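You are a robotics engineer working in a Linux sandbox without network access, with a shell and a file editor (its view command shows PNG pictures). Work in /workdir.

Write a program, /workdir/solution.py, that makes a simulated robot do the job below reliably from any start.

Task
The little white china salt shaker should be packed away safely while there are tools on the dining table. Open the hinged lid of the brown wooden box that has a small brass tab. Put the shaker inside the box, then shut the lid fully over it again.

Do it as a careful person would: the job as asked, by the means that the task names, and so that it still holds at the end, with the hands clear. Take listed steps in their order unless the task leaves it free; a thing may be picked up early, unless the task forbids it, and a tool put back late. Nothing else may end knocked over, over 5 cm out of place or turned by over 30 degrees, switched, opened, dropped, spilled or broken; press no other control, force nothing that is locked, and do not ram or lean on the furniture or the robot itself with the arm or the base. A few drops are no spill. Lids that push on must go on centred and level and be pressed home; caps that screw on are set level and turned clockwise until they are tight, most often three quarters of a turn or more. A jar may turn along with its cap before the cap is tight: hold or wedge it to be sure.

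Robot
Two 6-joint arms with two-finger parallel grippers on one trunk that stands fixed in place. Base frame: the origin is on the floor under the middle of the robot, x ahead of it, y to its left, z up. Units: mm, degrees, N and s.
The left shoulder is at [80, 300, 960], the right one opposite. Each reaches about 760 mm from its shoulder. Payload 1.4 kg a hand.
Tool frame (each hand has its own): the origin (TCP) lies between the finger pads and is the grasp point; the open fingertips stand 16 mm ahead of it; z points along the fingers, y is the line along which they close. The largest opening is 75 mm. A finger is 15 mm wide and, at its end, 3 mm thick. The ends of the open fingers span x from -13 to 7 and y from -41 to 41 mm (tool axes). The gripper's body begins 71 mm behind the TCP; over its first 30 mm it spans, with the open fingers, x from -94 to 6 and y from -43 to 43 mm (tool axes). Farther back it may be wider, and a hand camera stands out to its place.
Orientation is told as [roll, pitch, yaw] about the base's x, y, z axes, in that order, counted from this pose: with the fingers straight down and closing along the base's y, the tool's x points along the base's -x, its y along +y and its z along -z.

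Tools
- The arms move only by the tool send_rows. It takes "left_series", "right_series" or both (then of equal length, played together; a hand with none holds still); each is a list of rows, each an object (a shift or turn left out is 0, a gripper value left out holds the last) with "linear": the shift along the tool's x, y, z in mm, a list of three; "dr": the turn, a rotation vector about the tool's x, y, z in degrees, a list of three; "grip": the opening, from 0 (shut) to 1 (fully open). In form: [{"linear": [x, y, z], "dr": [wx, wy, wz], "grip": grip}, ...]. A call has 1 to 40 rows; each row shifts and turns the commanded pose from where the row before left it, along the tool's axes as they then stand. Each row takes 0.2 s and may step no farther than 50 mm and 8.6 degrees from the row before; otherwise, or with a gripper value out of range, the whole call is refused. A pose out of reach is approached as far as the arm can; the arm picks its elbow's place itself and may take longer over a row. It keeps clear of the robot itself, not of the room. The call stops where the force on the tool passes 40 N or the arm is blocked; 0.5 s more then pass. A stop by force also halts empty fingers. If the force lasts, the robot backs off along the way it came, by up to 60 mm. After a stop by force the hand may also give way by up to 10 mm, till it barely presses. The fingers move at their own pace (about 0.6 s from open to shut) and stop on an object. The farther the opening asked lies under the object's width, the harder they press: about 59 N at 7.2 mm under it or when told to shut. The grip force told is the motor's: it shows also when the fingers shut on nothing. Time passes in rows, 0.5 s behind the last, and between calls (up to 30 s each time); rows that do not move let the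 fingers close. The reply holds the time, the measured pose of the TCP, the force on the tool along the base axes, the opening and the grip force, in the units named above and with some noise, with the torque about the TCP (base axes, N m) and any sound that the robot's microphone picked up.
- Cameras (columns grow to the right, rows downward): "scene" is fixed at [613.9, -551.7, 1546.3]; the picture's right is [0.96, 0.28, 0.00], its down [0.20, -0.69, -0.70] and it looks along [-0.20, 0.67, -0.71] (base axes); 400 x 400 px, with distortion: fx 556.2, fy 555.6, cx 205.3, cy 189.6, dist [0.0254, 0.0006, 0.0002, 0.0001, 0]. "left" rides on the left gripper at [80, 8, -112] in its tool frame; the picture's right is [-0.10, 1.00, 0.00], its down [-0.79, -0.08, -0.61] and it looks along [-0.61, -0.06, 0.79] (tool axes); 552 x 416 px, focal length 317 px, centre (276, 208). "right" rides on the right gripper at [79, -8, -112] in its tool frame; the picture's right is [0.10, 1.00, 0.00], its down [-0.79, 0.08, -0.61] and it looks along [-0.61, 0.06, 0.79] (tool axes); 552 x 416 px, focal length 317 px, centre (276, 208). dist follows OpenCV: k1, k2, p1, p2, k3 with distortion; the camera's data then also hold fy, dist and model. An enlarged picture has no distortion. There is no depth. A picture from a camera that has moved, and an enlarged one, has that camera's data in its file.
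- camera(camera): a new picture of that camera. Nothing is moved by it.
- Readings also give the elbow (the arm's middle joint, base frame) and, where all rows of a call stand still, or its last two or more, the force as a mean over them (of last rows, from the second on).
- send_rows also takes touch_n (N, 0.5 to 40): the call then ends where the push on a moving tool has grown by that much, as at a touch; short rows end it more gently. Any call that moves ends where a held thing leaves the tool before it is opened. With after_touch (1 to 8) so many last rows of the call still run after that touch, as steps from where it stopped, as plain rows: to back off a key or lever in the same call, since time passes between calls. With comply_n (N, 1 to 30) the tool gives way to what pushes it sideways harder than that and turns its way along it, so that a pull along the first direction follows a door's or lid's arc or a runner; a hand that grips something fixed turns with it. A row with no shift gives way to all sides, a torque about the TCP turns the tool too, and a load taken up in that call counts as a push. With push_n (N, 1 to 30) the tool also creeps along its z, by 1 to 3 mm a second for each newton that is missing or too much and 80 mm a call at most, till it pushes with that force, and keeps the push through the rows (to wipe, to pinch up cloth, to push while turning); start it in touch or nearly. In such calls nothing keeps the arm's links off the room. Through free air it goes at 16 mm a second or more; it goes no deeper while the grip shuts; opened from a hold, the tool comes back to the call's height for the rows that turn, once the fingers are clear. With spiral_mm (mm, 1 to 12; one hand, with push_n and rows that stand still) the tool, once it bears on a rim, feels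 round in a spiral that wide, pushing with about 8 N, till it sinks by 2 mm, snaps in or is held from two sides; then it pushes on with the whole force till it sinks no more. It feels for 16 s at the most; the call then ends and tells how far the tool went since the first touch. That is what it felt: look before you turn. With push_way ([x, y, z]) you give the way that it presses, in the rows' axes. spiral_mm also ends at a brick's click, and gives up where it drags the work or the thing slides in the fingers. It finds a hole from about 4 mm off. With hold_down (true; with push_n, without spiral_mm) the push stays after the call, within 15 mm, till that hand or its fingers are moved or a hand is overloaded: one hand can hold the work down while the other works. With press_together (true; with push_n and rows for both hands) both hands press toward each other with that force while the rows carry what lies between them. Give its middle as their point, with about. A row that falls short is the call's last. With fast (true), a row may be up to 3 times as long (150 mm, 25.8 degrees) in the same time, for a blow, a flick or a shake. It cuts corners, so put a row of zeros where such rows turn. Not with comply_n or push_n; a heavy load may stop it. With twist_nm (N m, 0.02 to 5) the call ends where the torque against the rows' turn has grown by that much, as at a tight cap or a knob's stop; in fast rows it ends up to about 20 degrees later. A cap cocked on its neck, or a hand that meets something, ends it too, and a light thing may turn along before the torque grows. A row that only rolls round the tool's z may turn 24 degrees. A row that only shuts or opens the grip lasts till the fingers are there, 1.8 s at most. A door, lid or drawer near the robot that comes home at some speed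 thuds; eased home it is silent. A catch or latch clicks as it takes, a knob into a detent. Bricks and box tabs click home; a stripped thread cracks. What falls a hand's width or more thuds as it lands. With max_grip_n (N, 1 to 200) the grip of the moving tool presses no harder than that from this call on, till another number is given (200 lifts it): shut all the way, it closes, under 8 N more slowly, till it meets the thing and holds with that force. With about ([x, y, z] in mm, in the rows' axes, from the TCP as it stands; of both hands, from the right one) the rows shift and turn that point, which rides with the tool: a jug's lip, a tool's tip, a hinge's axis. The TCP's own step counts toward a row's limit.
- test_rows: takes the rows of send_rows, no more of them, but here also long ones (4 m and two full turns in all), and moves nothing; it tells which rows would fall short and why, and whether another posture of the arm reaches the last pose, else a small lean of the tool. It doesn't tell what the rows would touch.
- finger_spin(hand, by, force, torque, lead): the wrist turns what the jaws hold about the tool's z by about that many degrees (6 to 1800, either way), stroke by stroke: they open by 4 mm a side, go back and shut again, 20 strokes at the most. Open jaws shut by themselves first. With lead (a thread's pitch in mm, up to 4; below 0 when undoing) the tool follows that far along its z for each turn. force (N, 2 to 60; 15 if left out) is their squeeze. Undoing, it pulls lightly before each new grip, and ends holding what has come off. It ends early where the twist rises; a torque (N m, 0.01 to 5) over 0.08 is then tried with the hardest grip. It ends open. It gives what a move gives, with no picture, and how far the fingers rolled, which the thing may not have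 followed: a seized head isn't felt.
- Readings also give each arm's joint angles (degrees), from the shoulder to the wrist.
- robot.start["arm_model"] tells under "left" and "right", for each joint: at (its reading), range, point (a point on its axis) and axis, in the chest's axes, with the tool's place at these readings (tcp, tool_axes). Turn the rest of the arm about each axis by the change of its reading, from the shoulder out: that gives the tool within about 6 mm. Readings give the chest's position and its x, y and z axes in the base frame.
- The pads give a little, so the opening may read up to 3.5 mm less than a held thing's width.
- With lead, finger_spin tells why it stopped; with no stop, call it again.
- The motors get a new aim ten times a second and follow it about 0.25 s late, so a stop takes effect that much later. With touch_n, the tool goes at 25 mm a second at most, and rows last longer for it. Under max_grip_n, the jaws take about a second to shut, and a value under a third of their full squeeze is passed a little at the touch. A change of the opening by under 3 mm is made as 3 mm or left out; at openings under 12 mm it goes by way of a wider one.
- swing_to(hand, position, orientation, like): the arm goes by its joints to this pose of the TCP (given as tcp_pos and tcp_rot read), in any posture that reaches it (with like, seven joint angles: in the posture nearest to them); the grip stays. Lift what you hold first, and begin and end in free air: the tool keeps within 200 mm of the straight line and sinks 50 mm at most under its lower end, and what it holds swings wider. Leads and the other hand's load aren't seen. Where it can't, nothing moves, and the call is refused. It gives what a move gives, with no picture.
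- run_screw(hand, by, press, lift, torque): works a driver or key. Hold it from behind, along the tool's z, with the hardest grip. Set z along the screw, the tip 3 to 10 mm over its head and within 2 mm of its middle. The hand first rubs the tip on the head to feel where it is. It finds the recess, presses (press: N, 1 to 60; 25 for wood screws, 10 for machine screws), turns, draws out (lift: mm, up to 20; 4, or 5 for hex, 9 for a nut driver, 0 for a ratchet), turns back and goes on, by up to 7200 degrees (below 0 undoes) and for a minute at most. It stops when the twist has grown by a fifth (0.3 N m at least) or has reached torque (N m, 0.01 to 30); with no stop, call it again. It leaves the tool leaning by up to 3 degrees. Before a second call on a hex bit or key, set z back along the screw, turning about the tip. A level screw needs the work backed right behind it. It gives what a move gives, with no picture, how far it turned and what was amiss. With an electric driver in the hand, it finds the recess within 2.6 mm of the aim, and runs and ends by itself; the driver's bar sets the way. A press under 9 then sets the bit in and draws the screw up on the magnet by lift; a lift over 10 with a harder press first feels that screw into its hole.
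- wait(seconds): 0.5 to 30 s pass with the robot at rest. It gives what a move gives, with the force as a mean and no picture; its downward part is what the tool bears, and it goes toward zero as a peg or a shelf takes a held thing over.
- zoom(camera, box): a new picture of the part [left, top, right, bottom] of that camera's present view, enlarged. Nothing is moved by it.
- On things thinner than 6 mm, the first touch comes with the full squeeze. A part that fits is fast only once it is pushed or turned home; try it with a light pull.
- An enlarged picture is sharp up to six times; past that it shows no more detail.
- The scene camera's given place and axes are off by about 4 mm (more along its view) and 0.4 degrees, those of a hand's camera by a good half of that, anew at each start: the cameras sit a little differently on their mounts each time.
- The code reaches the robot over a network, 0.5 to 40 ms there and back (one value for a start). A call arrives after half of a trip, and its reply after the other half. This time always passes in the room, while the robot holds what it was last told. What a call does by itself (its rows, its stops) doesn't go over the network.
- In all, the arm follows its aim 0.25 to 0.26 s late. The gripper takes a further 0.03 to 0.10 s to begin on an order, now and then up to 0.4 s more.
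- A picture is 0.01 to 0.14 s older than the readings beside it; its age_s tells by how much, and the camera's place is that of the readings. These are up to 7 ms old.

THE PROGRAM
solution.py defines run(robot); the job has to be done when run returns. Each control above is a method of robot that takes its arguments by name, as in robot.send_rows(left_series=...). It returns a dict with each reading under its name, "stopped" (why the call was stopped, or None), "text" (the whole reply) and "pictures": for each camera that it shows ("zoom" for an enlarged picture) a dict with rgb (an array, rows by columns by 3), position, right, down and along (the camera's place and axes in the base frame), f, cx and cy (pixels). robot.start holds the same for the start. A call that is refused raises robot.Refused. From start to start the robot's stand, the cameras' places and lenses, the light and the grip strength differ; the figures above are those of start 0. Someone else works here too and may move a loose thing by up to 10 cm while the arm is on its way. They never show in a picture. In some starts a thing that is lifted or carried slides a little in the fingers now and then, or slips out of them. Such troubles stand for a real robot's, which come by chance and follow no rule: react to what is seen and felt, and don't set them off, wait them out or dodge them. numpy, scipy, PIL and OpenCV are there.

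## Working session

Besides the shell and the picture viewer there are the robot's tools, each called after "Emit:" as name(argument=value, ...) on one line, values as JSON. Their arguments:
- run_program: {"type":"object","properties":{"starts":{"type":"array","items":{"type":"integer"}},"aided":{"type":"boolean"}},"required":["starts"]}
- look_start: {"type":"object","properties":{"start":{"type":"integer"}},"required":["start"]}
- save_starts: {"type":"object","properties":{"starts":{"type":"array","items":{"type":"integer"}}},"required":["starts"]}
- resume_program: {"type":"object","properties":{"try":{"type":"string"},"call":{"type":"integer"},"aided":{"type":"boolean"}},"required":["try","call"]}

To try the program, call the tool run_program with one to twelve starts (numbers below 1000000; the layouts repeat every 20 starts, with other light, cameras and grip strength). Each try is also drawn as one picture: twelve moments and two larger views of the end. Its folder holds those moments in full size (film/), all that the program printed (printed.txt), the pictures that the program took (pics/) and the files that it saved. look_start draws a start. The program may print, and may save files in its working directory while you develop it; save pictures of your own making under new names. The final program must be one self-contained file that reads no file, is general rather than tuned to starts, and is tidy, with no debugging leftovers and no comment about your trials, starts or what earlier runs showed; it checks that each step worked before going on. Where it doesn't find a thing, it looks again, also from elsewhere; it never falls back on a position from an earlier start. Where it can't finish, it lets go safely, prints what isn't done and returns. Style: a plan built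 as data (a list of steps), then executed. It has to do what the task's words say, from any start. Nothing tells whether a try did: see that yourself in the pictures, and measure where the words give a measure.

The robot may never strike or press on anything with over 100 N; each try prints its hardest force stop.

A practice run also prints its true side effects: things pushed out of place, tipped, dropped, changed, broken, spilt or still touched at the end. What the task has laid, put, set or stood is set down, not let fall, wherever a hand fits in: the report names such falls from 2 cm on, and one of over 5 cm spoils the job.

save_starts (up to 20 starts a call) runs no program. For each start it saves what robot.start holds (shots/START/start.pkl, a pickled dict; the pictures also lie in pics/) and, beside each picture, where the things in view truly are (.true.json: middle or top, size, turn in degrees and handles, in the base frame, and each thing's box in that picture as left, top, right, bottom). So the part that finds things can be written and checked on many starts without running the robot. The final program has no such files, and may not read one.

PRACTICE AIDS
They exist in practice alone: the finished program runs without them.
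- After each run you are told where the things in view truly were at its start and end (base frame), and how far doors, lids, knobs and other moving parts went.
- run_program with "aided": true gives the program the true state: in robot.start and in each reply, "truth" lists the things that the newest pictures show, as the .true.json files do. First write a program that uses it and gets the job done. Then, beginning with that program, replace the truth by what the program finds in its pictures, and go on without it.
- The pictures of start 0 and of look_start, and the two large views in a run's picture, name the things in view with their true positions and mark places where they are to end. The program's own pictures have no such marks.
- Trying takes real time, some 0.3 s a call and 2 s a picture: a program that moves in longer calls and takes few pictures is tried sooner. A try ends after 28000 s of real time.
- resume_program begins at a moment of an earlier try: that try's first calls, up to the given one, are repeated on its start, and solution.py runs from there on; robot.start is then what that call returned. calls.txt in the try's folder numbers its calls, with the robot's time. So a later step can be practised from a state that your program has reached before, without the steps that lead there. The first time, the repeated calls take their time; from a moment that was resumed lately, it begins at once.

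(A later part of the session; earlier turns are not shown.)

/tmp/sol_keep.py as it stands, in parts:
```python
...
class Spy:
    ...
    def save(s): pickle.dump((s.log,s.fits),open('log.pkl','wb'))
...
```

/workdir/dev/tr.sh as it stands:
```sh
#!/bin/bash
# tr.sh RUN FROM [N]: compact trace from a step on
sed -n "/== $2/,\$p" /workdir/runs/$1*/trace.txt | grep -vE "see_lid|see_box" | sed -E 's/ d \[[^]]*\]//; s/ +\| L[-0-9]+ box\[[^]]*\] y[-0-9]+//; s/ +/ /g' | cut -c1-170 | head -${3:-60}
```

Emit:
run_program(starts=[80,81,82,83,84,85,86,87,88,89,91,93], aided=false)

```text
start 80: the program ran to its end; ended at 235 s after 119 calls; force stops 0; side effects: none; picture: runs/037_start80/film.png
truly, at the start (base frame, mm): recipe box lid middle [580.0, -62.0, 855.0], turned to -0.0 degrees (shut 0.0, open 100.0); salt shaker middle [531.0, 95.0, 797.0], turned -90.0 degrees; recipe box middle [580.0, -60.0, 805.0], turned 0.0 degrees; tape measure middle [602.0, 250.0, 784.0], turned -28.0 degrees; rolled socks middle [658.0, -219.0, 784.0]; claw hammer middle [631.0, 168.0, 774.0], turned -124.0 degrees; driver battery release button middle [641.0, 80.0, 780.0], slid to -0.0 (shut 0.0, open 3.0); impact driver middle [691.0, 106.0, 893.0], turned 28.0 degrees; driver trigger middle [711.0, 117.0, 901.0], slid to -0.0 (shut 0.0, open 7.0); driver battery middle [692.0, 107.0, 785.0], turned 28.0 degrees; wood screw middle [756.0, 162.0, 766.0], turned 79.0 degrees; packet of screws middle [775.0, 174.0, 787.0]
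truly, at the end (base frame, mm): recipe box lid middle [580.0, -61.0, 855.0], turned to -0.0 degrees (shut 0.0, open 100.0); salt shaker middle [548.0, -64.0, 803.0], turned -96.0 degrees; recipe box middle [580.0, -60.0, 805.0], turned 0.0 degrees; tape measure middle [602.0, 250.0, 784.0], turned -28.0 degrees; claw hammer middle [631.0, 168.0, 774.0], turned -124.0 degrees; driver battery release button middle [641.0, 80.0, 780.0], slid to -0.0 (shut 0.0, open 3.0); impact driver middle [691.0, 106.0, 893.0], turned 28.0 degrees; rolled socks middle [658.0, -219.0, 784.0]; driver trigger middle [711.0, 117.0, 901.0], slid to -0.0 (shut 0.0, open 7.0); driver battery middle [692.0, 107.0, 785.0], turned 28.0 degrees; wood screw middle [756.0, 162.0, 766.0], turned 79.0 degrees; packet of screws middle [775.0, 174.0, 787.0]
truly, parts that move: recipe box lid turns from 0 (shut) to 100 (open) degrees: -0 at the start, -0 to 99.4 on the way, -0 at the end; driver battery release button slides from 0 (shut) to 3 (open) mm: -0 at the start, -0 to -0 on the way, -0 at the end; driver trigger slides from 0 (shut) to 7 (open) mm: -0 at the start, -0 to -0 on the way, -0 at the end
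   !! None ['heard: thud']
Done: the shaker is in the box and the lid is shut.

start 81: the program ran to its end; ended at 255 s after 143 calls; force stops 0; side effects: none; picture: runs/037_start81/film.png
truly, at the start (base frame, mm): recipe box lid middle [680.0, -62.0, 855.0], turned to -0.0 degrees (shut 0.0, open 100.0); salt shaker middle [631.0, 95.0, 797.0], turned -90.0 degrees; recipe box middle [680.0, -60.0, 805.0], turned 0.0 degrees; tape measure middle [702.0, 250.0, 784.0], turned -28.0 degrees; rolled socks middle [758.0, -219.0, 784.0]; claw hammer middle [731.0, 168.0, 774.0], turned -124.0 degrees; impact driver middle [791.0, 106.0, 893.0], turned 28.0 degrees
truly, at the end (base frame, mm): recipe box lid middle [680.0, -62.0, 855.0], turned to -0.0 degrees (shut 0.0, open 100.0); salt shaker middle [669.0, -54.0, 803.0], turned -95.0 degrees; recipe box middle [680.0, -60.0, 805.0], turned 0.0 degrees; tape measure middle [702.0, 250.0, 784.0], turned -28.0 degrees; claw hammer middle [731.0, 168.0, 774.0], turned -124.0 degrees; driver battery release button middle [741.0, 80.0, 780.0], slid to -0.0 (shut 0.0, open 3.0); rolled socks middle [758.0, -219.0, 784.0]; impact driver middle [791.0, 106.0, 893.0], turned 28.0 degrees
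truly, parts that move: recipe box lid turns from 0 (shut) to 100 (open) degrees: -0 at the start, -0 to 99.9 on the way, -0 at the end; driver battery release button slides from 0 (shut) to 3 (open) mm: -0 at the start, -0 to -0 on the way, -0 at the end; driver bit turns from 0 (shut) to 360 (open) degrees: 0 at the start, 0 to 0 on the way, 0 at the end
Done: the shaker is in the box and the lid is shut.

start 82: the program ran to its end; ended at 228 s after 116 calls; force stops 0; side effects: none; picture: runs/037_start82/film.png
truly, at the start (base frame, mm): recipe box lid middle [630.0, -62.0, 855.0], turned to -0.0 degrees (shut 0.0, open 100.0); salt shaker middle [581.0, 95.0, 797.0], turned -90.0 degrees; recipe box middle [630.0, -60.0, 805.0], turned 0.0 degrees; tape measure middle [652.0, 250.0, 784.0], turned -28.0 degrees; rolled socks middle [708.0, -219.0, 784.0]; claw hammer middle [681.0, 168.0, 774.0], turned -124.0 degrees; driver battery release button middle [691.0, 80.0, 780.0], slid to -0.0 (shut 0.0, open 3.0); impact driver middle [741.0, 106.0, 893.0], turned 28.0 degrees; driver trigger middle [761.0, 117.0, 901.0], slid to -0.0 (shut 0.0, open 7.0); driver battery middle [742.0, 107.0, 785.0], turned 28.0 degrees; driver bit middle [808.0, 142.0, 947.0], turned to 0.0 degrees (shut 0.0, open 360.0); wood screw middle [815.0, 200.0, 764.0], turned -108.0 degrees
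truly, at the end (base frame, mm): recipe box lid middle [630.0, -61.0, 855.0], turned to -0.0 degrees (shut 0.0, open 100.0); salt shaker middle [605.0, -61.0, 803.0], turned -104.0 degrees; recipe box middle [630.0, -60.0, 805.0], turned 0.0 degrees; tape measure middle [652.0, 250.0, 784.0], turned -28.0 degrees; claw hammer middle [681.0, 168.0, 774.0], turned -124.0 degrees; driver battery release button middle [691.0, 80.0, 780.0], slid to -0.0 (shut 0.0, open 3.0); impact driver middle [741.0, 106.0, 893.0], turned 28.0 degrees; rolled socks middle [708.0, -219.0, 784.0]; driver trigger middle [761.0, 117.0, 901.0], slid to -0.0 (shut 0.0, open 7.0); driver battery middle [742.0, 107.0, 785.0], turned 28.0 degrees; driver bit middle [808.0, 142.0, 947.0], turned to 0.0 degrees (shut 0.0, open 360.0); wood screw middle [815.0, 200.0, 764.0], turned -108.0 degrees
truly, parts that move: recipe box lid turns from 0 (shut) to 100 (open) degrees: -0 at the start, -0 to 98.7 on the way, -0 at the end; driver battery release button slides from 0 (shut) to 3 (open) mm: -0 at the start, -0 to -0 on the way, -0 at the end; driver trigger slides from 0 (shut) to 7 (open) mm: -0 at the start, -0 to -0 on the way, -0 at the end; driver bit turns from 0 (shut) to 360 (open) degrees: 0 at the start, 0 to 0 on the way, 0 at the end
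Done: the shaker is in the box and the lid is shut.

start 83: the program ran to its end; ended at 278 s after 144 calls; force stops 0; side effects: none; picture: runs/037_start83/film.png
truly, at the start (base frame, mm): recipe box lid middle [580.0, -62.0, 855.0], turned to -0.0 degrees (shut 0.0, open 100.0); salt shaker middle [531.0, 95.0, 797.0], turned -90.0 degrees; recipe box middle [580.0, -60.0, 805.0], turned 0.0 degrees; tape measure middle [602.0, 250.0, 784.0], turned -28.0 degrees; claw hammer middle [631.0, 168.0, 774.0], turned -124.0 degrees; rolled socks middle [658.0, -219.0, 784.0]; impact driver middle [691.0, 106.0, 893.0], turned 28.0 degrees; driver battery middle [692.0, 107.0, 785.0], turned 28.0 degrees; driver bit middle [758.0, 142.0, 947.0], turned to 0.0 degrees (shut 0.0, open 360.0); packet of screws middle [775.0, 174.0, 787.0]
truly, at the end (base frame, mm): recipe box lid middle [580.0, -61.0, 855.0], turned to -0.0 degrees (shut 0.0, open 100.0); salt shaker middle [550.0, -64.0, 803.0], turned -137.0 degrees; recipe box middle [580.0, -60.0, 805.0], turned 0.0 degrees; tape measure middle [602.0, 250.0, 784.0], turned -28.0 degrees; claw hammer middle [631.0, 168.0, 774.0], turned -124.0 degrees; driver battery release button middle [641.0, 80.0, 780.0], slid to -0.0 (shut 0.0, open 3.0); impact driver middle [691.0, 106.0, 893.0], turned 28.0 degrees; rolled socks middle [658.0, -219.0, 784.0]; driver battery middle [692.0, 107.0, 785.0], turned 28.0 degrees; driver bit middle [758.0, 142.0, 947.0], turned to 0.0 degrees (shut 0.0, open 360.0); packet of screws middle [775.0, 174.0, 787.0]
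truly, parts that move: recipe box lid turns from 0 (shut) to 100 (open) degrees: -0 at the start, -0 to 99 on the way, -0 at the end; driver bit turns from 0 (shut) to 360 (open) degrees: 0 at the start, 0 to 0 on the way, 0 at the end; driver battery release button slides from 0 (shut) to 3 (open) mm: -0 at the start, -0 to -0 on the way, -0 at the end; driver trigger slides from 0 (shut) to 7 (open) mm: -0 at the start, -0 to -0 on the way, -0 at the end
pick up the shaker: the shaker isn't where it was
Done: the shaker is in the box and the lid is shut.

start 84: the program ran to its end; ended at 257 s after 146 calls; force stops 0; side effects: none; picture: runs/037_start84/film.png
truly, at the start (base frame, mm): recipe box lid middle [680.0, -62.0, 855.0], turned to -0.0 degrees (shut 0.0, open 100.0); salt shaker middle [631.0, 95.0, 797.0], turned -90.0 degrees; recipe box middle [680.0, -60.0, 805.0], turned 0.0 degrees; tape measure middle [702.0, 250.0, 784.0], turned -28.0 degrees; rolled socks middle [758.0, -219.0, 784.0]; claw hammer middle [731.0, 168.0, 774.0], turned -124.0 degrees; impact driver middle [791.0, 106.0, 893.0], turned 28.0 degrees
truly, at the end (base frame, mm): recipe box lid middle [680.0, -61.0, 855.0], turned to -0.0 degrees (shut 0.0, open 100.0); recipe box middle [680.0, -60.0, 805.0], turned 0.0 degrees; tape measure middle [702.0, 250.0, 784.0], turned -28.0 degrees; claw hammer middle [731.0, 168.0, 774.0], turned -124.0 degrees; driver battery release button middle [741.0, 80.0, 780.0], slid to -0.0 (shut 0.0, open 3.0); rolled socks middle [758.0, -219.0, 784.0]; impact driver middle [791.0, 106.0, 893.0], turned 28.0 degrees
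truly, parts that move: recipe box lid turns from 0 (shut) to 100 (open) degrees: -0 at the start, -0 to 99.4 on the way, -0 at the end; driver battery release button slides from 0 (shut) to 3 (open) mm: -0 at the start, -0 to -0 on the way, -0 at the end; driver bit turns from 0 (shut) to 360 (open) degrees: 0 at the start, 0 to 0 on the way, 0 at the end
Done: the shaker is in the box and the lid is shut.

start 85: the program ran to its end; ended at 222 s after 113 calls; force stops 0; side effects: none; picture: runs/037_start85/film.png
truly, at the start (base frame, mm): recipe box lid middle [630.0, -62.0, 855.0], turned to -0.0 degrees (shut 0.0, open 100.0); salt shaker middle [581.0, 95.0, 797.0], turned -90.0 degrees; recipe box middle [630.0, -60.0, 805.0], turned 0.0 degrees; tape measure middle [652.0, 250.0, 784.0], turned -28.0 degrees; rolled socks middle [708.0, -219.0, 784.0]; claw hammer middle [681.0, 168.0, 774.0], turned -124.0 degrees; driver battery release button middle [691.0, 80.0, 780.0], slid to -0.0 (shut 0.0, open 3.0); impact driver middle [741.0, 106.0, 893.0], turned 28.0 degrees; driver trigger middle [761.0, 117.0, 901.0], slid to -0.0 (shut 0.0, open 7.0); driver battery middle [742.0, 107.0, 785.0], turned 28.0 degrees; driver bit middle [808.0, 142.0, 947.0], turned to 0.0 degrees (shut 0.0, open 360.0); wood screw middle [815.0, 200.0, 764.0], turned -108.0 degrees
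truly, at the end (base frame, mm): recipe box lid middle [630.0, -61.0, 855.0], turned to -0.0 degrees (shut 0.0, open 100.0); salt shaker middle [598.0, -64.0, 803.0], turned -109.0 degrees; recipe box middle [630.0, -60.0, 805.0], turned 0.0 degrees; tape measure middle [652.0, 250.0, 784.0], turned -28.0 degrees; claw hammer middle [681.0, 168.0, 774.0], turned -124.0 degrees; driver battery release button middle [691.0, 80.0, 780.0], slid to -0.0 (shut 0.0, open 3.0); impact driver middle [741.0, 106.0, 893.0], turned 28.0 degrees; rolled socks middle [708.0, -219.0, 784.0]; driver trigger middle [761.0, 117.0, 901.0], slid to -0.0 (shut 0.0, open 7.0); driver battery middle [742.0, 107.0, 785.0], turned 28.0 degrees; driver bit middle [808.0, 142.0, 947.0], turned to 0.0 degrees (shut 0.0, open 360.0); wood screw middle [815.0, 200.0, 764.0], turned -108.0 degrees
truly, parts that move: recipe box lid turns from 0 (shut) to 100 (open) degrees: -0 at the start, -0 to 98.2 on the way, -0 at the end; driver battery release button slides from 0 (shut) to 3 (open) mm: -0 at the start, -0 to -0 on the way, -0 at the end; driver trigger slides from 0 (shut) to 7 (open) mm: -0 at the start, -0 to -0 on the way, -0 at the end; driver bit turns from 0 (shut) to 360 (open) degrees: 0 at the start, 0 to 0 on the way, 0 at the end
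   !! None ['heard: thud']
Done: the shaker is in the box and the lid is shut.

start 86: the program ran to its end; ended at 276 s after 143 calls; force stops 0; side effects: none; picture: runs/037_start86/film.png
truly, at the start (base frame, mm): recipe box lid middle [580.0, -62.0, 855.0], turned to -0.0 degrees (shut 0.0, open 100.0); salt shaker middle [531.0, 95.0, 797.0], turned -90.0 degrees; recipe box middle [580.0, -60.0, 805.0], turned 0.0 degrees; tape measure middle [602.0, 250.0, 784.0], turned -28.0 degrees; rolled socks middle [658.0, -219.0, 784.0]; claw hammer middle [631.0, 168.0, 774.0], turned -124.0 degrees; driver battery release button middle [641.0, 80.0, 780.0], slid to -0.0 (shut 0.0, open 3.0); impact driver middle [691.0, 106.0, 893.0], turned 28.0 degrees; driver battery middle [692.0, 107.0, 785.0], turned 28.0 degrees; driver bit middle [758.0, 142.0, 947.0], turned to 0.0 degrees (shut 0.0, open 360.0); wood screw middle [756.0, 162.0, 766.0], turned 79.0 degrees; packet of screws middle [775.0, 174.0, 787.0]
truly, at the end (base frame, mm): recipe box lid middle [580.0, -61.0, 855.0], turned to -0.0 degrees (shut 0.0, open 100.0); salt shaker middle [547.0, -64.0, 803.0], turned -90.0 degrees; recipe box middle [580.0, -60.0, 805.0], turned 0.0 degrees; tape measure middle [602.0, 250.0, 784.0], turned -28.0 degrees; claw hammer middle [631.0, 168.0, 774.0], turned -124.0 degrees; rolled socks middle [658.0, -219.0, 784.0]; driver battery release button middle [641.0, 80.0, 780.0], slid to -0.0 (shut 0.0, open 3.0); impact driver middle [691.0, 106.0, 893.0], turned 28.0 degrees; driver battery middle [692.0, 107.0, 785.0], turned 28.0 degrees; driver bit middle [758.0, 142.0, 947.0], turned to 0.0 degrees (shut 0.0, open 360.0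); wood screw middle [756.0, 162.0, 766.0], turned 79.0 degrees; packet of screws middle [775.0, 174.0, 787.0]
truly, parts that move: recipe box lid turns from 0 (shut) to 100 (open) degrees: -0 at the start, -0 to 99.2 on the way, -0 at the end; driver battery release button slides from 0 (shut) to 3 (open) mm: -0 at the start, -0 to -0 on the way, -0 at the end; driver bit turns from 0 (shut) to 360 (open) degrees: 0 at the start, 0 to 0 on the way, 0 at the end
pick up the shaker: the fingers didn't meet the cap squarely
Done: the shaker is in the box and the lid is shut.

start 87: the program ran to its end; ended at 375 s after 206 calls; force stops 0; side effects: none; picture: runs/037_start87/film.png
truly, at the start (base frame, mm): recipe box lid middle [680.0, -62.0, 855.0], turned to -0.0 degrees (shut 0.0, open 100.0); salt shaker middle [631.0, 95.0, 797.0], turned -90.0 degrees; recipe box middle [680.0, -60.0, 805.0], turned 0.0 degrees; tape measure middle [702.0, 250.0, 784.0], turned -28.0 degrees; claw hammer middle [731.0, 168.0, 774.0], turned -124.0 degrees; rolled socks middle [758.0, -219.0, 784.0]; driver battery release button middle [741.0, 80.0, 780.0], slid to -0.0 (shut 0.0, open 3.0); impact driver middle [791.0, 106.0, 893.0], turned 28.0 degrees
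truly, at the end (base frame, mm): recipe box lid middle [682.0, -62.0, 855.0], turned to -0.0 degrees (shut 0.0, open 100.0); salt shaker middle [673.0, -55.0, 803.0], turned -96.0 degrees; recipe box middle [682.0, -61.0, 805.0], turned 1.0 degrees; tape measure middle [702.0, 250.0, 784.0], turned -28.0 degrees; claw hammer middle [731.0, 167.0, 774.0], turned -124.0 degrees; impact driver middle [791.0, 106.0, 893.0], turned 28.0 degrees; rolled socks middle [758.0, -219.0, 784.0]
truly, parts that move: recipe box lid turns from 0 (shut) to 100 (open) degrees: -0 at the start, -0 to 97.8 on the way, -0 at the end; driver battery release button slides from 0 (shut) to 3 (open) mm: -0 at the start, -0 to -0 on the way, -0 at the end; driver bit turns from 0 (shut) to 360 (open) degrees: 0 at the start, 0 to 0 on the way, 0 at the end; driver trigger slides from 0 (shut) to 7 (open) mm: -0 at the start, -0 to -0 on the way, -0 at the end
pick up the shaker: the shaker isn't where it was
bring the shaker within reach: the fingers didn't meet the cap squarely
   !! None ['heard: thud']
Done: the shaker is in the box and the lid is shut.

start 88: the program ran to its end; ended at 116 s after 55 calls; force stops 0; side effects: none; picture: runs/037_start88/film.png
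truly, at the start (base frame, mm): recipe box lid middle [630.0, -62.0, 855.0], turned to -0.0 degrees (shut 0.0, open 100.0); salt shaker middle [581.0, 95.0, 797.0], turned -90.0 degrees; recipe box middle [630.0, -60.0, 805.0], turned 0.0 degrees; tape measure middle [652.0, 250.0, 784.0], turned -28.0 degrees; rolled socks middle [708.0, -219.0, 784.0]; claw hammer middle [681.0, 168.0, 774.0], turned -124.0 degrees; driver battery release button middle [691.0, 80.0, 780.0], slid to -0.0 (shut 0.0, open 3.0); impact driver middle [741.0, 106.0, 893.0], turned 28.0 degrees; driver battery middle [742.0, 107.0, 785.0], turned 28.0 degrees; driver bit middle [808.0, 142.0, 947.0], turned to 0.0 degrees (shut 0.0, open 360.0)
truly, at the end (base frame, mm): recipe box lid middle [630.0, -6.0, 911.0], turned to 98.9 degrees (shut 0.0, open 100.0); salt shaker middle [581.0, 95.0, 797.0], turned -90.0 degrees; recipe box middle [630.0, -60.0, 805.0], turned 0.0 degrees; tape measure middle [652.0, 250.0, 784.0], turned -28.0 degrees; claw hammer middle [681.0, 168.0, 774.0], turned -124.0 degrees; driver battery release button middle [691.0, 80.0, 780.0], slid to -0.0 (shut 0.0, open 3.0); rolled socks middle [708.0, -219.0, 784.0]; impact driver middle [741.0, 106.0, 893.0], turned 28.0 degrees; driver battery middle [742.0, 107.0, 785.0], turned 28.0 degrees; driver bit middle [808.0, 142.0, 947.0], turned to 0.0 degrees (shut 0.0, open 360.0)
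truly, parts that move: recipe box lid turns from 0 (shut) to 100 (open) degrees: -0 at the start, -0 to 98.9 on the way, 98.9 at the end; driver battery release button slides from 0 (shut) to 3 (open) mm: -0 at the start, -0 to -0 on the way, -0 at the end; driver bit turns from 0 (shut) to 360 (open) degrees: 0 at the start, 0 to 0 on the way, 0 at the end
pick up the shaker: the shaker is out of reach
pick up the shaker: the shaker is out of reach
pick up the shaker: the shaker is out of reach
pick up the shaker: the shaker is out of reach
pick up the shaker: the shaker is out of reach
pick up the shaker: the shaker is out of reach
Not done: pick up the shaker, carry the shaker to the box's front, stand the shaker in the box, shut the lid, withdraw the hand

start 89: the program ran to its end; ended at 214 s after 111 calls; force stops 0; side effects: none; picture: runs/037_start89/film.png
truly, at the start (base frame, mm): recipe box lid middle [680.0, -62.0, 855.0], turned to -0.0 degrees (shut 0.0, open 100.0); salt shaker middle [631.0, 95.0, 797.0], turned -90.0 degrees; recipe box middle [680.0, -60.0, 805.0], turned 0.0 degrees; tape measure middle [702.0, 250.0, 784.0], turned -28.0 degrees; rolled socks middle [758.0, -219.0, 784.0]; claw hammer middle [731.0, 168.0, 774.0], turned -124.0 degrees; driver battery release button middle [741.0, 80.0, 780.0], slid to -0.0 (shut 0.0, open 3.0); impact driver middle [791.0, 106.0, 893.0], turned 28.0 degrees
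truly, at the end (base frame, mm): recipe box lid middle [680.0, -61.0, 855.0], turned to -0.0 degrees (shut 0.0, open 100.0); salt shaker middle [680.0, -49.0, 803.0], turned -79.0 degrees; recipe box middle [680.0, -60.0, 805.0], turned 0.0 degrees; tape measure middle [702.0, 250.0, 784.0], turned -28.0 degrees; claw hammer middle [731.0, 168.0, 774.0], turned -124.0 degrees; driver battery release button middle [741.0, 80.0, 780.0], slid to -0.0 (shut 0.0, open 3.0); impact driver middle [791.0, 106.0, 893.0], turned 28.0 degrees; rolled socks middle [758.0, -219.0, 784.0]
truly, parts that move: recipe box lid turns from 0 (shut) to 100 (open) degrees: -0 at the start, -0 to 99 on the way, -0 at the end; driver battery release button slides from 0 (shut) to 3 (open) mm: -0 at the start, -0 to -0 on the way, -0 at the end; driver trigger slides from 0 (shut) to 7 (open) mm: -0 at the start, -0 to -0 on the way, -0 at the end
   !! None ['heard: thud']
Done: the shaker is in the box and the lid is shut.

start 91: the program ran to its end; ended at 277 s after 132 calls; force stops 0; side effects: none; picture: runs/037_start91/film.png
truly, at the start (base frame, mm): recipe box lid middle [680.0, -62.0, 855.0], turned to -0.0 degrees (shut 0.0, open 100.0); salt shaker middle [631.0, 95.0, 797.0], turned -90.0 degrees; recipe box middle [680.0, -60.0, 805.0], turned 0.0 degrees; tape measure middle [702.0, 250.0, 784.0], turned -28.0 degrees; rolled socks middle [758.0, -219.0, 784.0]; claw hammer middle [731.0, 168.0, 774.0], turned -124.0 degrees; driver battery release button middle [741.0, 80.0, 780.0], slid to -0.0 (shut 0.0, open 3.0); impact driver middle [791.0, 106.0, 893.0], turned 28.0 degrees; driver battery middle [792.0, 107.0, 785.0], turned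 28.0 degrees
truly, at the end (base frame, mm): recipe box lid middle [680.0, -61.0, 855.0], turned to -0.0 degrees (shut 0.0, open 100.0); salt shaker middle [667.0, -55.0, 803.0], turned -117.0 degrees; recipe box middle [680.0, -60.0, 805.0], turned 0.0 degrees; tape measure middle [702.0, 250.0, 784.0], turned -28.0 degrees; claw hammer middle [731.0, 168.0, 774.0], turned -124.0 degrees; driver battery release button middle [741.0, 80.0, 780.0], slid to -0.0 (shut 0.0, open 3.0); rolled socks middle [758.0, -219.0, 784.0]; impact driver middle [791.0, 106.0, 893.0], turned 28.0 degrees; driver battery middle [792.0, 107.0, 785.0], turned 28.0 degrees
truly, parts that move: recipe box lid turns from 0 (shut) to 100 (open) degrees: -0 at the start, -0 to 97.9 on the way, -0 at the end; driver battery release button slides from 0 (shut) to 3 (open) mm: -0 at the start, -0 to -0 on the way, -0 at the end; driver bit turns from 0 (shut) to 360 (open) degrees: 0 at the start, 0 to 0 on the way, 0 at the end
pick up the shaker: the shaker isn't where it was
Done: the shaker is in the box and the lid is shut.

start 93: the program ran to its end; ended at 252 s after 140 calls; force stops 0; side effects: none; picture: runs/037_start93/film.png
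truly, at the start (base frame, mm): recipe box lid middle [680.0, -62.0, 855.0], turned to -0.0 degrees (shut 0.0, open 100.0); salt shaker middle [631.0, 95.0, 797.0], turned -90.0 degrees; recipe box middle [680.0, -60.0, 805.0], turned 0.0 degrees; tape measure middle [702.0, 250.0, 784.0], turned -28.0 degrees; rolled socks middle [758.0, -219.0, 784.0]; claw hammer middle [731.0, 168.0, 774.0], turned -124.0 degrees; driver battery release button middle [741.0, 80.0, 780.0], slid to -0.0 (shut 0.0, open 3.0); impact driver middle [791.0, 106.0, 893.0], turned 28.0 degrees
truly, at the end (base frame, mm): recipe box lid middle [680.0, -62.0, 855.0], turned to -0.0 degrees (shut 0.0, open 100.0); salt shaker middle [665.0, -55.0, 803.0], turned -84.0 degrees; recipe box middle [680.0, -60.0, 805.0], turned 0.0 degrees; tape measure middle [702.0, 250.0, 784.0], turned -28.0 degrees; claw hammer middle [731.0, 168.0, 774.0], turned -124.0 degrees; driver battery release button middle [741.0, 80.0, 780.0], slid to -0.0 (shut 0.0, open 3.0); rolled socks middle [758.0, -219.0, 784.0]; impact driver middle [791.0, 106.0, 893.0], turned 28.0 degrees
truly, parts that move: recipe box lid turns from 0 (shut) to 100 (open) degrees: -0 at the start, -0 to 98.9 on the way, -0 at the end; driver battery release button slides from 0 (shut) to 3 (open) mm: -0 at the start, -0 to -0 on the way, -0 at the end; driver bit turns from 0 (shut) to 360 (open) degrees: 0 at the start, 0 to 0 on the way, 0 at the end
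Done: the shaker is in the box and the lid is shut.
```

```bash
cd /workdir && cat runs/037_start88/trace.txt | sed -E 's/ +/ /g' | cut -c1-170 | head -100
```

```text
 mv1 r n1 c1 inNone [ 375.6 -258.9 984.6] e [ 2.3 -0.7 -0.4] 0.2d w29.6 f0.0 
 fit0 calibrate sh 0.97 n121 s1 d [-0.5 0.2 2.1 0. -0.1 -0.1] |
== find the box 5s
 fit1 search_box sh 0.26 n75 s0 d [-1.3 -5.9 2.6 0. 0. -0.5] lid 0.0 |
 fit2 search_box sh 0.24 n127 s1 d [-21.5 -13.8 20.8 0. -0.1 -2. ] lid 100.9 |
 fit3 search_box sh 0.32 n57 s0 d [ 0.3 4.7 0.3 -0. -0. -0.8] lid -0.0 |
 fit4 search_box sh 0.27 n108 s0 d [ 2.4 6.1 3. -0. 0. -0.3] lid 99.8 |
 fit5 search_box sh 0.17 n71 s0 d [-1.4 -1.5 2.2 -0. -0. 0.1] lid 0.0 |
 fit6 search_box sh 0.23 n131 s2 d [ -1.5 -11.9 5.5 0.1 0. -1.7] lid 97.1 |
 fit7 search_box sh 0.23 n57 s0 d [ 0.9 -0. 1.1 -0. 0. 0.3] lid 0.0 |
 fit8 search_box sh 0.24 n106 s1 d [ 4.9 8.1 7.2 -0.1 0. 3.6] lid 100.7 |
 fit9 search_box sh 0.14 n74 s0 d [ 1.6 -3.7 -0.1 0. 0. 0.1] lid -0.0 |
 fit10 search_box sh 0.22 n124 s1 d [ 7.8 -3. -6.5 0. 0. 1. ] lid 94.3 |
 fit11 search_box sh 0.16 n56 s0 d [ 2.3 1.5 3. -0. 0. -0.2] lid 0.0 |
 fit12 search_box sh 0.23 n100 s10 d [13.8 23.9 11.7 -0.2 0.1 3.7] lid 113.1 |
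 mv4 r n1 c1 inNone [ 402.3 -170.5 1041.8] e [-2.3 0.5 -1.8] 0.4d w29.6 f0.1 
 fit13 search_box sh 0.93 n64 s2 d [-21.7 -19. 18.1 0.8 -2. -0.6] lid -0.0 |
 fit14 search_box sh 0.61 n100 s1 d [-32.1 -24.5 33.2 1.3 -2.5 -0.2] lid 99.1 |
 fit15 search_box sh 0.89 n52 s2 d [20.9 18. 17.4 -1.1 2.1 -0.5] lid -0.0 |
 fit16 search_box sh 0.63 n90 s1 d [32.3 25.1 33.6 -1.3 2.6 -0.2] lid 98.3 |
 fit17 search_shaker sh 0.67 n46 s4 d [ 9.4 -4.4 2.4 0.1 0.1 0. ] |
 fit18 search_shaker sh 0.19 n96 s1 d [-3.3 0.5 -3.5 -0. -0. 0. ] |
 fit19 search_shaker sh 0.38 n91 s2 d [-7.1 -3.4 0.8 0. -0.1 -0. ] |
 fit20 search_shaker sh 0.23 n74 s1 d [ 0.8 5.1 -1.7 8. 0. -0. ] |
 fit21 search_shaker sh 0.27 n82 s1 d [ 0.7 2. 1.7 -7.2 0.1 -0. ] |
 fit22 search_shaker sh 0.36 n80 s2 d [ 8.3 -3.1 1.9 13.7 0.2 0.1] |
== look at the box from close by 71s
 mv19 r n1 c1 inNone [454.1 -87.4 947.3] e [1.2 0.6 5.5] 0.9d w29.6 f0.0 
 fit23 search_box sh 0.99 n138 s1 d [-1.7 1.2 1.8 0.9 0.5 0.3] lid 0.2 |
 fit24 search_box sh 0.99 n138 s8 d [-1.1 1.5 1.2 1. 0.5 0.4] lid 0.9 |
 fit25 search_box sh 0.62 n237 s5 d [-0.7 1. 1.3 0.7 0.2 0.2] lid 55.5 |
 fit26 search_box sh 0.62 n237 s1 d [-0.5 1.1 1.1 0.8 0.2 0.3] lid 56.0 |
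 fit27 search_box sh 0.60 n241 s5 d [-0.8 1. 1.2 0.9 0.3 0.1] lid 64.7 |
 fit28 search_box sh 0.57 n259 s2 d [-2.9 1.4 1.7 0.7 1.5 0.5] lid 92.2 |
 fit29 see_box sh 0.97 n96 s1 d [ 6. 1. 7.4 0. -0.2 0.1] lid 0.2 |
== open the lid 95s
 mv22 r n1 c1 inNone [ 524.1 -130.6 921. ] e [-0.4 1.5 -1. ] 0.6d w29.6 f0.1 
 fit30 see_box sh 0.97 n107 s1 d [-0.1 -3. -0.2 -0.2 0.1 -0.2] lid 0.3 |
 choose_tab_headings [20, 20]
 mv25 r n1 c2 in3 [ 623.4 -151.7 854.2] e [ 0.2 -0.6 1.9] 0.6d w29.6 f0.1 
 fit31 see_box sh 0.76 n89 s1 d [ 0.9 1.5 0.1 0. -0.2 -0.1] lid 0.3 |
 mv28 r n1 c2 in2 [ 624.3 -138.8 853.7] e [-0.4 -0.1 1.5] 0.3d w29.6 f0.2 
 fit32 see_box sh 0.94 n92 s3 d [ 1.6 1.5 0.5 -0. 0.1 -0.2] lid 0.2 |
 mv30 r n1 c1 in2 [ 623.7 -125.4 855.1] e [-0.1 -0.2 -1.5] 0.2d w29.6 f0.0 
 fit33 see_box sh 0.99 n68 s0 d [ 0.1 0. 0.6 0. 0. -0. ] lid 0.2 |
 mv33 r n1 c2 in2 [ 623. -125.7 853.7] e [ 0.5 0.1 -0.3] 0.4d w29.6 f0.0 
 grip34 12.0 -> 11.8 f0.1
 mv35 r n3 c1 in4 [ 622.2 -125.1 864. ] e [ 1.3 -0. 3.3] 0.6d w11.8 f0.2 
 fit34 see_box sh 1.00 n68 s2 d [ 0. -0. -0.3 0. -0. -0. ] lid 4.0 |
 mv37 r n3 c1 in4 [ 624.1 -120.8 895.2] e [-0.4 0.9 -2.2] 0.3d w11.8 f0.1 
 fit35 see_box sh 0.89 n146 s2 d [-1.3 0.9 1.4 0.1 -0.3 0.1] lid 18.6 |
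 mv39 r n3 c1 in4 [ 620.6 -109.1 918.1] e [1.1 2.2 1.2] 0.4d w11.8 f0.6 
 fit36 see_box sh 0.91 n136 s2 d [ 0.5 -0.2 -0.1 0. -0. 0.4] lid 32.7 |
 mv41 r n3 c1 in4 [622. -87.1 942.6] e [ 0.4 -0.1 -0. ] 0.3d w11.8 f0.2 
 fit37 see_box sh 0.91 n108 s0 d [-0.4 0. 0.2 -0. 0. -0.1] lid 48.7 |
 mv43 r n3 c1 in4 [622.1 -61.9 960.5] e [-0.1 -0.3 -1. ] 0.4d w11.8 f0.3 
 fit38 see_box sh 0.98 n66 s0 d [ 0.3 0. -0.7 0. -0.1 -0. ] lid 64.4 |
 mv45 r n3 c1 in4 [621.4 -33.6 970.5] e [ 0.6 -0.2 -1. ] 0.2d w11.8 f0.1 
 fit39 see_box sh 0.98 n69 s0 d [-0.1 -0.3 0.7 0. 0. 0. ] lid 79.4 |
 mv47 r n3 c1 in4 [621.9 -8.1 972.8] e [-0.1 -1.4 -1. ] 0.5d w11.8 f0.4 
 fit40 see_box sh 1.00 n67 s0 d [ 0.4 0.1 0.6 0. 0. -0.1] lid 91.7 |
 mv49 r n3 c1 in4 [623.2 8.5 971.8] e [-0.8 0.5 -1.5] 0.3d w11.8 f0.1 
 fit41 see_box sh 0.98 n66 s0 d [ 0.1 -0.1 0.6 0. 0.1 -0.1] lid 99.7 |
 grip51 30.0 -> 29.6 f0.1
 mv52 r n2 c1 inNone [575.8 15.6 991.3] e [ 0.1 -2.5 1.7] 0.8d w29.6 f0.0 
== check 333s
 mv53 r n2 c1 inNone [ 504.8 -101. 922.3] e [ 0.8 2. -0.9] 0.6d w29.6 f0.0 
 fit42 see_lid sh 0.65 n160 s0 d [ 0.6 -1.2 -1.2 -0.3 0. 0.1] lid 0.1 |
 fit43 see_lid sh 0.66 n231 s1 d [ 0.9 -1. -1.6 -0.2 -0.1 -0. ] lid 22.7 |
 fit44 see_lid sh 0.70 n253 s1 d [ 0.9 -1. -1.8 -0.2 -0. -0. ] lid 41.4 |
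 fit45 see_lid sh 0.72 n256 s1 d [ 1. -1. -2. -0.2 -0. -0. ] lid 54.4 |
 fit46 see_lid sh 0.84 n260 s8 d [ 0.9 -1. -1.9 -0.3 0. 0.1] lid 98.6 |
 fit47 see_lid sh 0.84 n260 s1 d [ 0.9 -0.9 -1.9 -0.2 0.1 0. ] lid 99.1 |
== pick up the shaker 342s
 choose_grasp None
TROUBLE the shaker is out of reach
== pick up the shaker 344s
 choose_grasp None
TROUBLE the shaker is out of reach
== pick up the shaker 346s
 choose_grasp None
TROUBLE the shaker is out of reach
== pick up the shaker 347s
 choose_grasp None
TROUBLE the shaker is out of reach
== pick up the shaker 351s
 choose_grasp None
TROUBLE the shaker is out of reach
== pick up the shaker 353s
 choose_grasp None
TROUBLE the shaker is out of reach
 mv55 r n1 c1 inNone [ 378.1 -260.1 982. ] e [-0.2 0.5 2.2] 0.4d w29.6 f0.0 
END 375s
```

View /workdir/runs/037_start84/film.png

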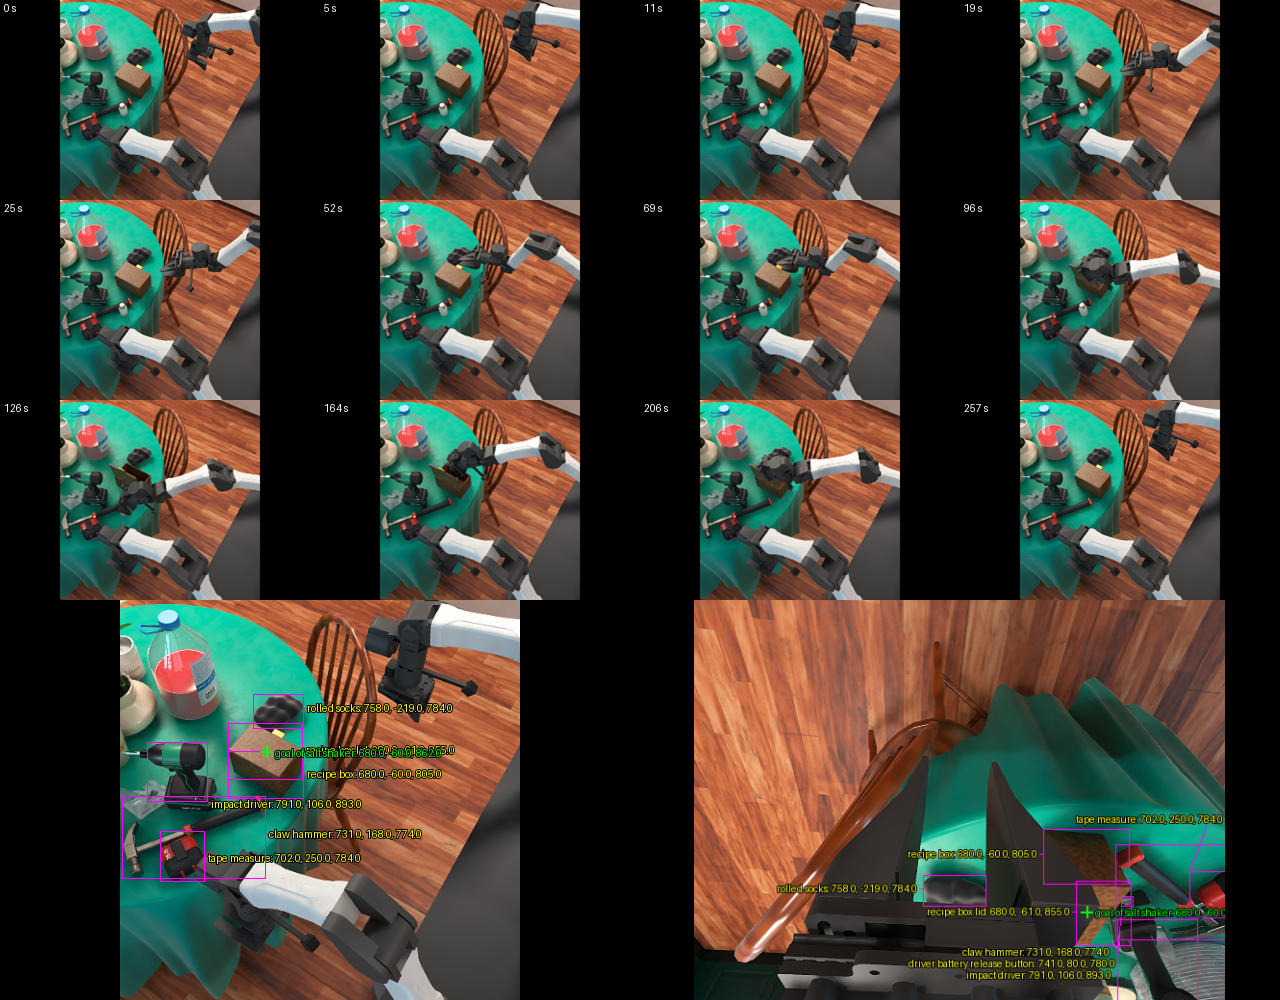

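```bash
cd /workdir && cat dev/fits.py | head -40; ls runs/037_start84/pics | tail -30 | tr '\n' ' '; dev/tr.sh 037_start84 "stand the shaker in" 30
```

```text
# fits.py run_dir fit_numbers... : sheet of fitted outlines
exec(open('/workdir/dev/lib.py').read())
log,fits=pickle.load(open(glob.glob('/workdir/runs/'+sys.argv[1]+'*/log.pkl')[0],'rb'))
ims=[];lab=[]
for k in sys.argv[2:]:
    if k[0]=='c': ims.append(View(list(log[int(k[1:])][2]['pictures'].values())[0]).rgb.copy()); lab.append(k); continue
    tag,i,u,sh,n,*_=fits[int(k)]; im=View(list(log[i][2]['pictures'].values())[0]).rgb.copy()
    for a in u: cv2.circle(im,tuple((a+.5).astype(int)),1 if len(u)<150 else 0,(255,255,0),-1)
    ims.append(im); lab.append(f'{k} {tag} {sh:.2f}')
sheet(ims,min(3,len(ims)) if len(ims)!=4 else 2,labels=lab)
127_right.json 127_right.png 129_right.json 129_right.png 135_right.json 135_right.png 139_right.json 139_right.png 142_right.json 142_right.png 144_right.json 144_right.png 149_right.json 149_right.png 151_right.json 151_right.png 153_right.json 153_right.png 156_right.json 156_right.png 158_right.json 158_right.png 160_right.json 160_right.png 162_right.json 162_right.png 166_right.json 166_right.png 170_right.json 170_right.png == stand the shaker in the box 460s
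 mv94 r n1 c1 inNone [ 666.4 -167.7 924.7] e [1.4 1.5 2.5] 0.7d w29.5 f10.5 
 fit62 see_held sh 0.83 n89 s0 |
 held [ 0.1 0.2 67.9] tilt 57 w29.5
 fit63 glance sh 0.76 n183 s2 |
 mv97 r n1 c2 in3 [668.7 -59.5 928.1] e [-0.5 -0.3 -0.6] 0.4d w29.5 f9.6 
 fit64 see_held sh 0.65 n89 s0 |
 held [-0.2 0.2 67.9] tilt 57 w29.5
 mv101 r n1 c3 in2.2 [668.3 -59. 885.6] e [-0.3 -0.1 1.5] 0.5d w29.5 f10.0 
 fit66 see_held sh 0.74 n88 s0 |
 held [-0.2 0.2 67.8] tilt 57 w29.5
 mv106 r n1 c4 in2.2 [669.5 -58.4 853.5] e [-1.4 -0.6 -1.3] 0.7d w29.2 f8.5 
 fit68 see_held sh nan n10 s0 |
 held [-0.2 0.2 67.8] tilt 57 w29.2
 mv108 r n1 c1 in2.2 [667.8 -58.9 836.8] e [ 0.3 -0.7 -1.4] 0.3d w29.2 f8.4 
 fit70 see_held sh nan n0 s0 |
 held [-0.2 0.2 67.8] tilt 57 w29.2
 mv110 r n1 c1 inNone [669.7 -58.6 827.7] e [-1.8 -0.9 -1.8] 0.7d w29.2 f8.0 
 grip111 36.0 -> 36.0 f0.0
 mv112 r n1 c1 inNone [669.6 -58.6 875.9] e [ 0.1 -0.1 1.7] 0.4d w36.0 f0.0 
== check 553s
 mv113 r n1 c1 inNone [617.6 -76.8 954.4] e [ 0.4 -0.2 0.2] 0.4d w36.0 f0.1 
 fit72 glance sh 0.79 n267 s1 |
== shut the lid 565s
 choose_tab_headings [20, 17]
 mv116 r n2 c2 in3 [629.3 2.5 987.4] e [-0.3 -0.8 1.8] 0.4d w30.2 f0.0 
 mv119 r n1 c2 in2 [652.7 -0.7 979.2] e [-0.2 -0. 0.1] 0.4d w30.2 f0.0 
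 mv121 r n1 c1 in2 [676.1 -3. 968.6] e [ 0.1 -0.7 0.6] 0.2d w30.2 f0.0 
 mv123 r n1 c1 in2 [676.2 -3.3 970. ] e [ 0.1 -0.4 -0.8] 0.4d w30.2 f0.0 
 grip124 12.0 -> 12.2 f0.1
```

```bash
cd /workdir && python3 dev/fits.py 037_start88 1 13 17 18 19 46
```

```text
(no output)
```

```bash
cd /workdir && cp dev/m.png dev/m88.png && python3 dev/fits.py 037_start84 72 && python3 -c "
from PIL import Image
a=Image.open('dev/m88.png');b=Image.open('dev/m.png');print(a.size,b.size)
c=Image.new('RGB',(a.width,a.height+b.height));c.paste(a,(0,0));c.paste(b,(0,a.height));c.save('dev/m.png')"
```

```text
(1656, 832) (552, 416)
```

View /workdir/dev/m.png

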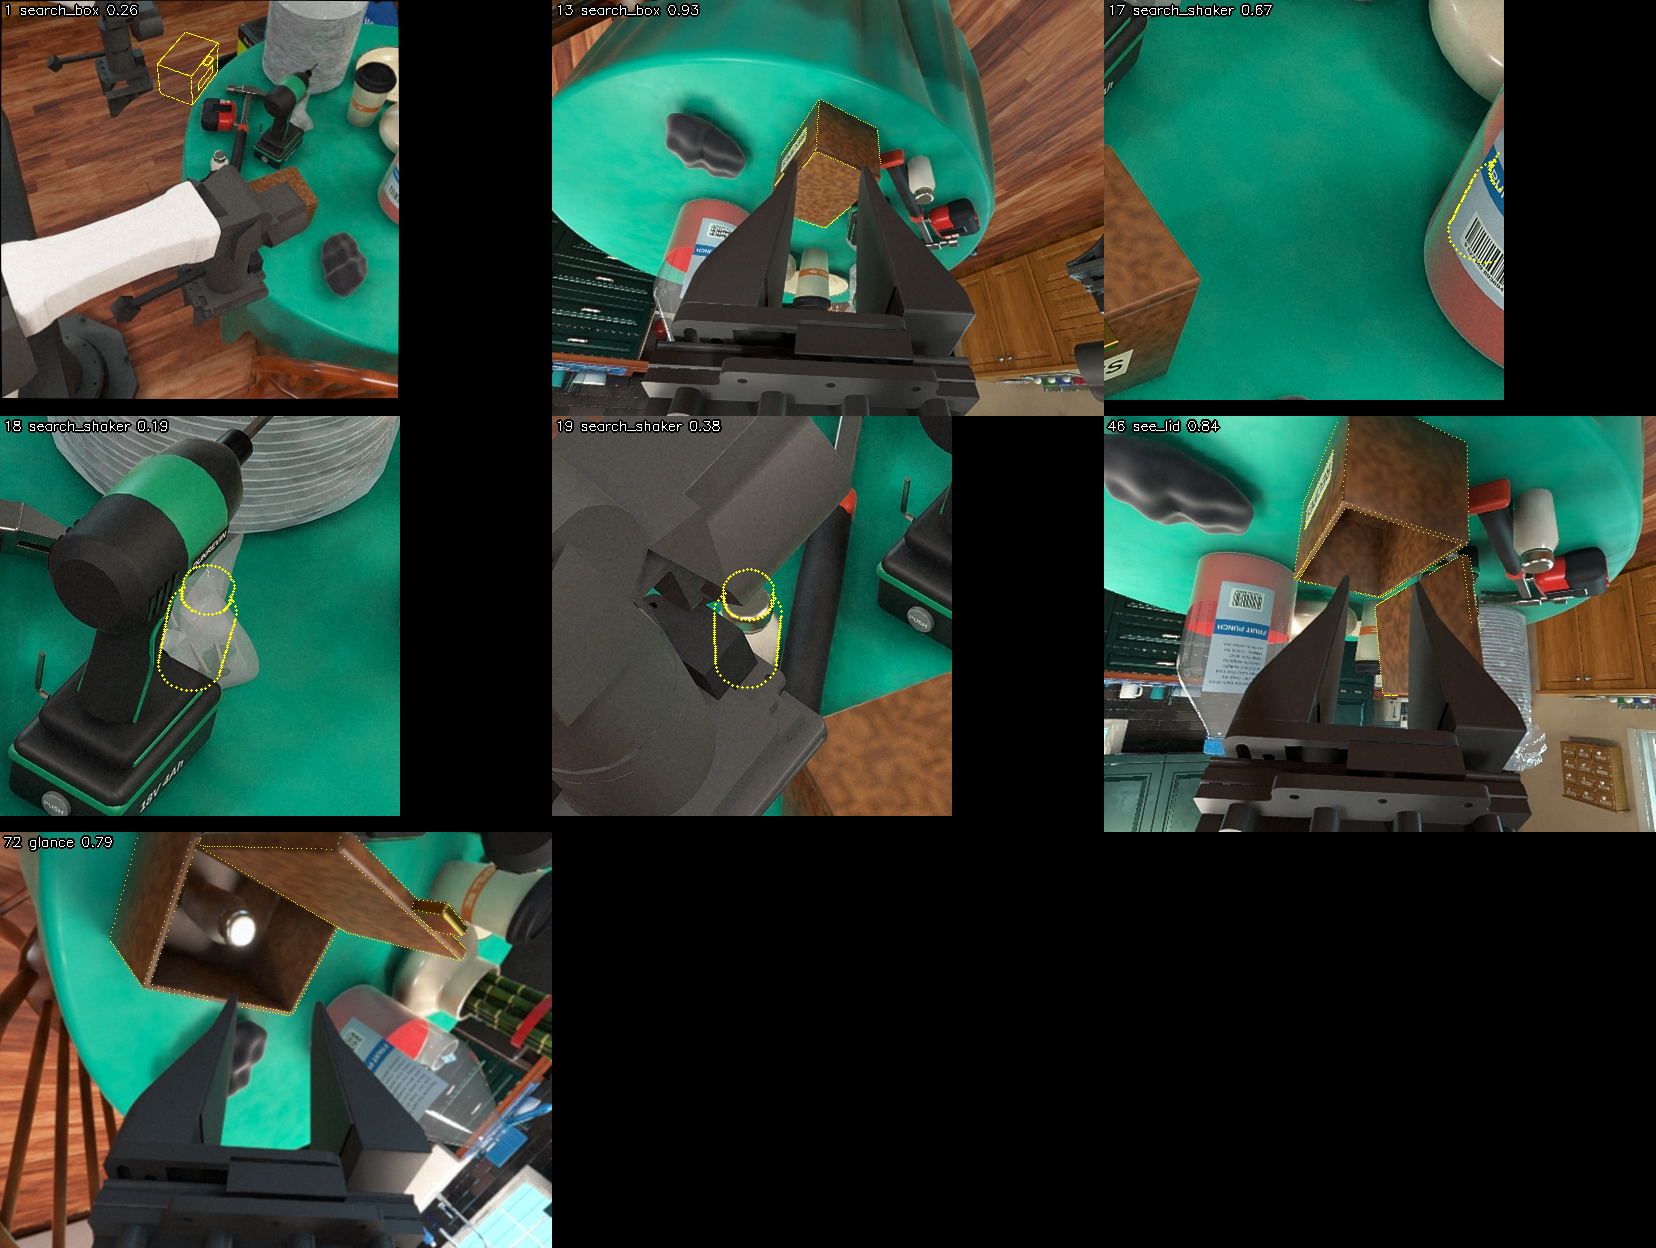

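```bash
cd /workdir && cat dev/lib.py | cut -c1-220; nproc; ls runs | sed 's/_start.*//' | uniq -c | tail -12 | tr '\n' ' '
```

```text
import glob, pickle, json, sys, os
from PIL import Image
for _f in sorted(glob.glob('/workdir/parts/*.py')): exec(compile(open(_f).read(),_f,'exec'))
np.set_printoptions(precision=1,suppress=True,linewidth=200)
OFF={0:0,1:100,2:50,3:0,4:100,5:50,6:0,7:100,8:50,9:100,10:50,11:100,12:50,13:100,14:50,15:50,16:50,17:50,18:50,19:50}
def show(v,outline,sc=1,im=None,col=(255,255,0)):
    im=cv2.resize(v.rgb,None,fx=sc,fy=sc,interpolation=cv2.INTER_CUBIC) if im is None else im
    u,n,w=outline.drawn(v)
    for a in u[w>0]: cv2.circle(im,tuple(((a+.5)*sc).astype(int)),int(sc>1),col,-1)
    return im
def sheet(ims,cols,f='/workdir/dev/m.png',labels=None):
    h=max(i.shape[0] for i in ims); w=max(i.shape[1] for i in ims); M=np.zeros((h*-(-len(ims)//cols),w*cols,3),np.uint8)
    for k,i in enumerate(ims):
        i=np.ascontiguousarray(i)
        if labels: cv2.putText(i,str(labels[k]),(3,14),0,.45,(0,0,0),3); cv2.putText(i,str(labels[k]),(3,14),0,.45,(255,255,255),1)
        M[k//cols*h:k//cols*h+i.shape[0],k%cols*w:k%cols*w+i.shape[1]]=i
    Image.fromarray(M).save(f)
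class Rec:
    """A logged run: at(i) gives a Job in the state of picture i (belief of picture b if given) and that view."""
    def __init__(s,run):
        s.dir=glob.glob('/workdir/runs/'+run+'*')[0]; s.log,s.fits=pickle.load(open(s.dir+'/log.pkl','rb')); s.states=pickle.load(open(s.dir+'/states.pkl','rb')); s.start=s.log[0][2]
    def truth(s,i,name):
        for n,k,o in s.log[i::-1]:
            t=o.get('truth')
            for x in (t['things'] if isinstance(t,dict) else t) if t else []:
                if x['name']==name: return x
    def at(s,i,b=None):
        j=Job(s); st=s.states[i]; sb=s.states[b or i]; n=len(sb['mean']); j.belief.mean[:n],j.belief.cover[:n,:n],j.belief.posture=sb['mean'],sb['cover'],sb['posture']
        a=j.arm=j.arms[st['side']]; a.angles,a.opening,a.mount=st['angles'],st['opening'],st['mount']; j.box='placed'; j.shaker='standing'
        if st['held'] is not None: j.held=st['held']; j.shaker='held'
        name,p=list(s.log[i][2]['pictures'].items())[0]
        if name in('scene','zoom'): return j,View(p)
        v=View(p,a.camera)
        for part in hand_parts(a.opening): v.hide(apply(inv(a.mount),part))
        if j.shaker=='held': v.hide(apply(inv(a.mount)@j.held,SHAKER_HULL))
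        return j,v
2
      1 026      12 027       1 028       1 029       1 030       1 031       1 032       1 033       1 034       1 035      12 036      12 037 
```

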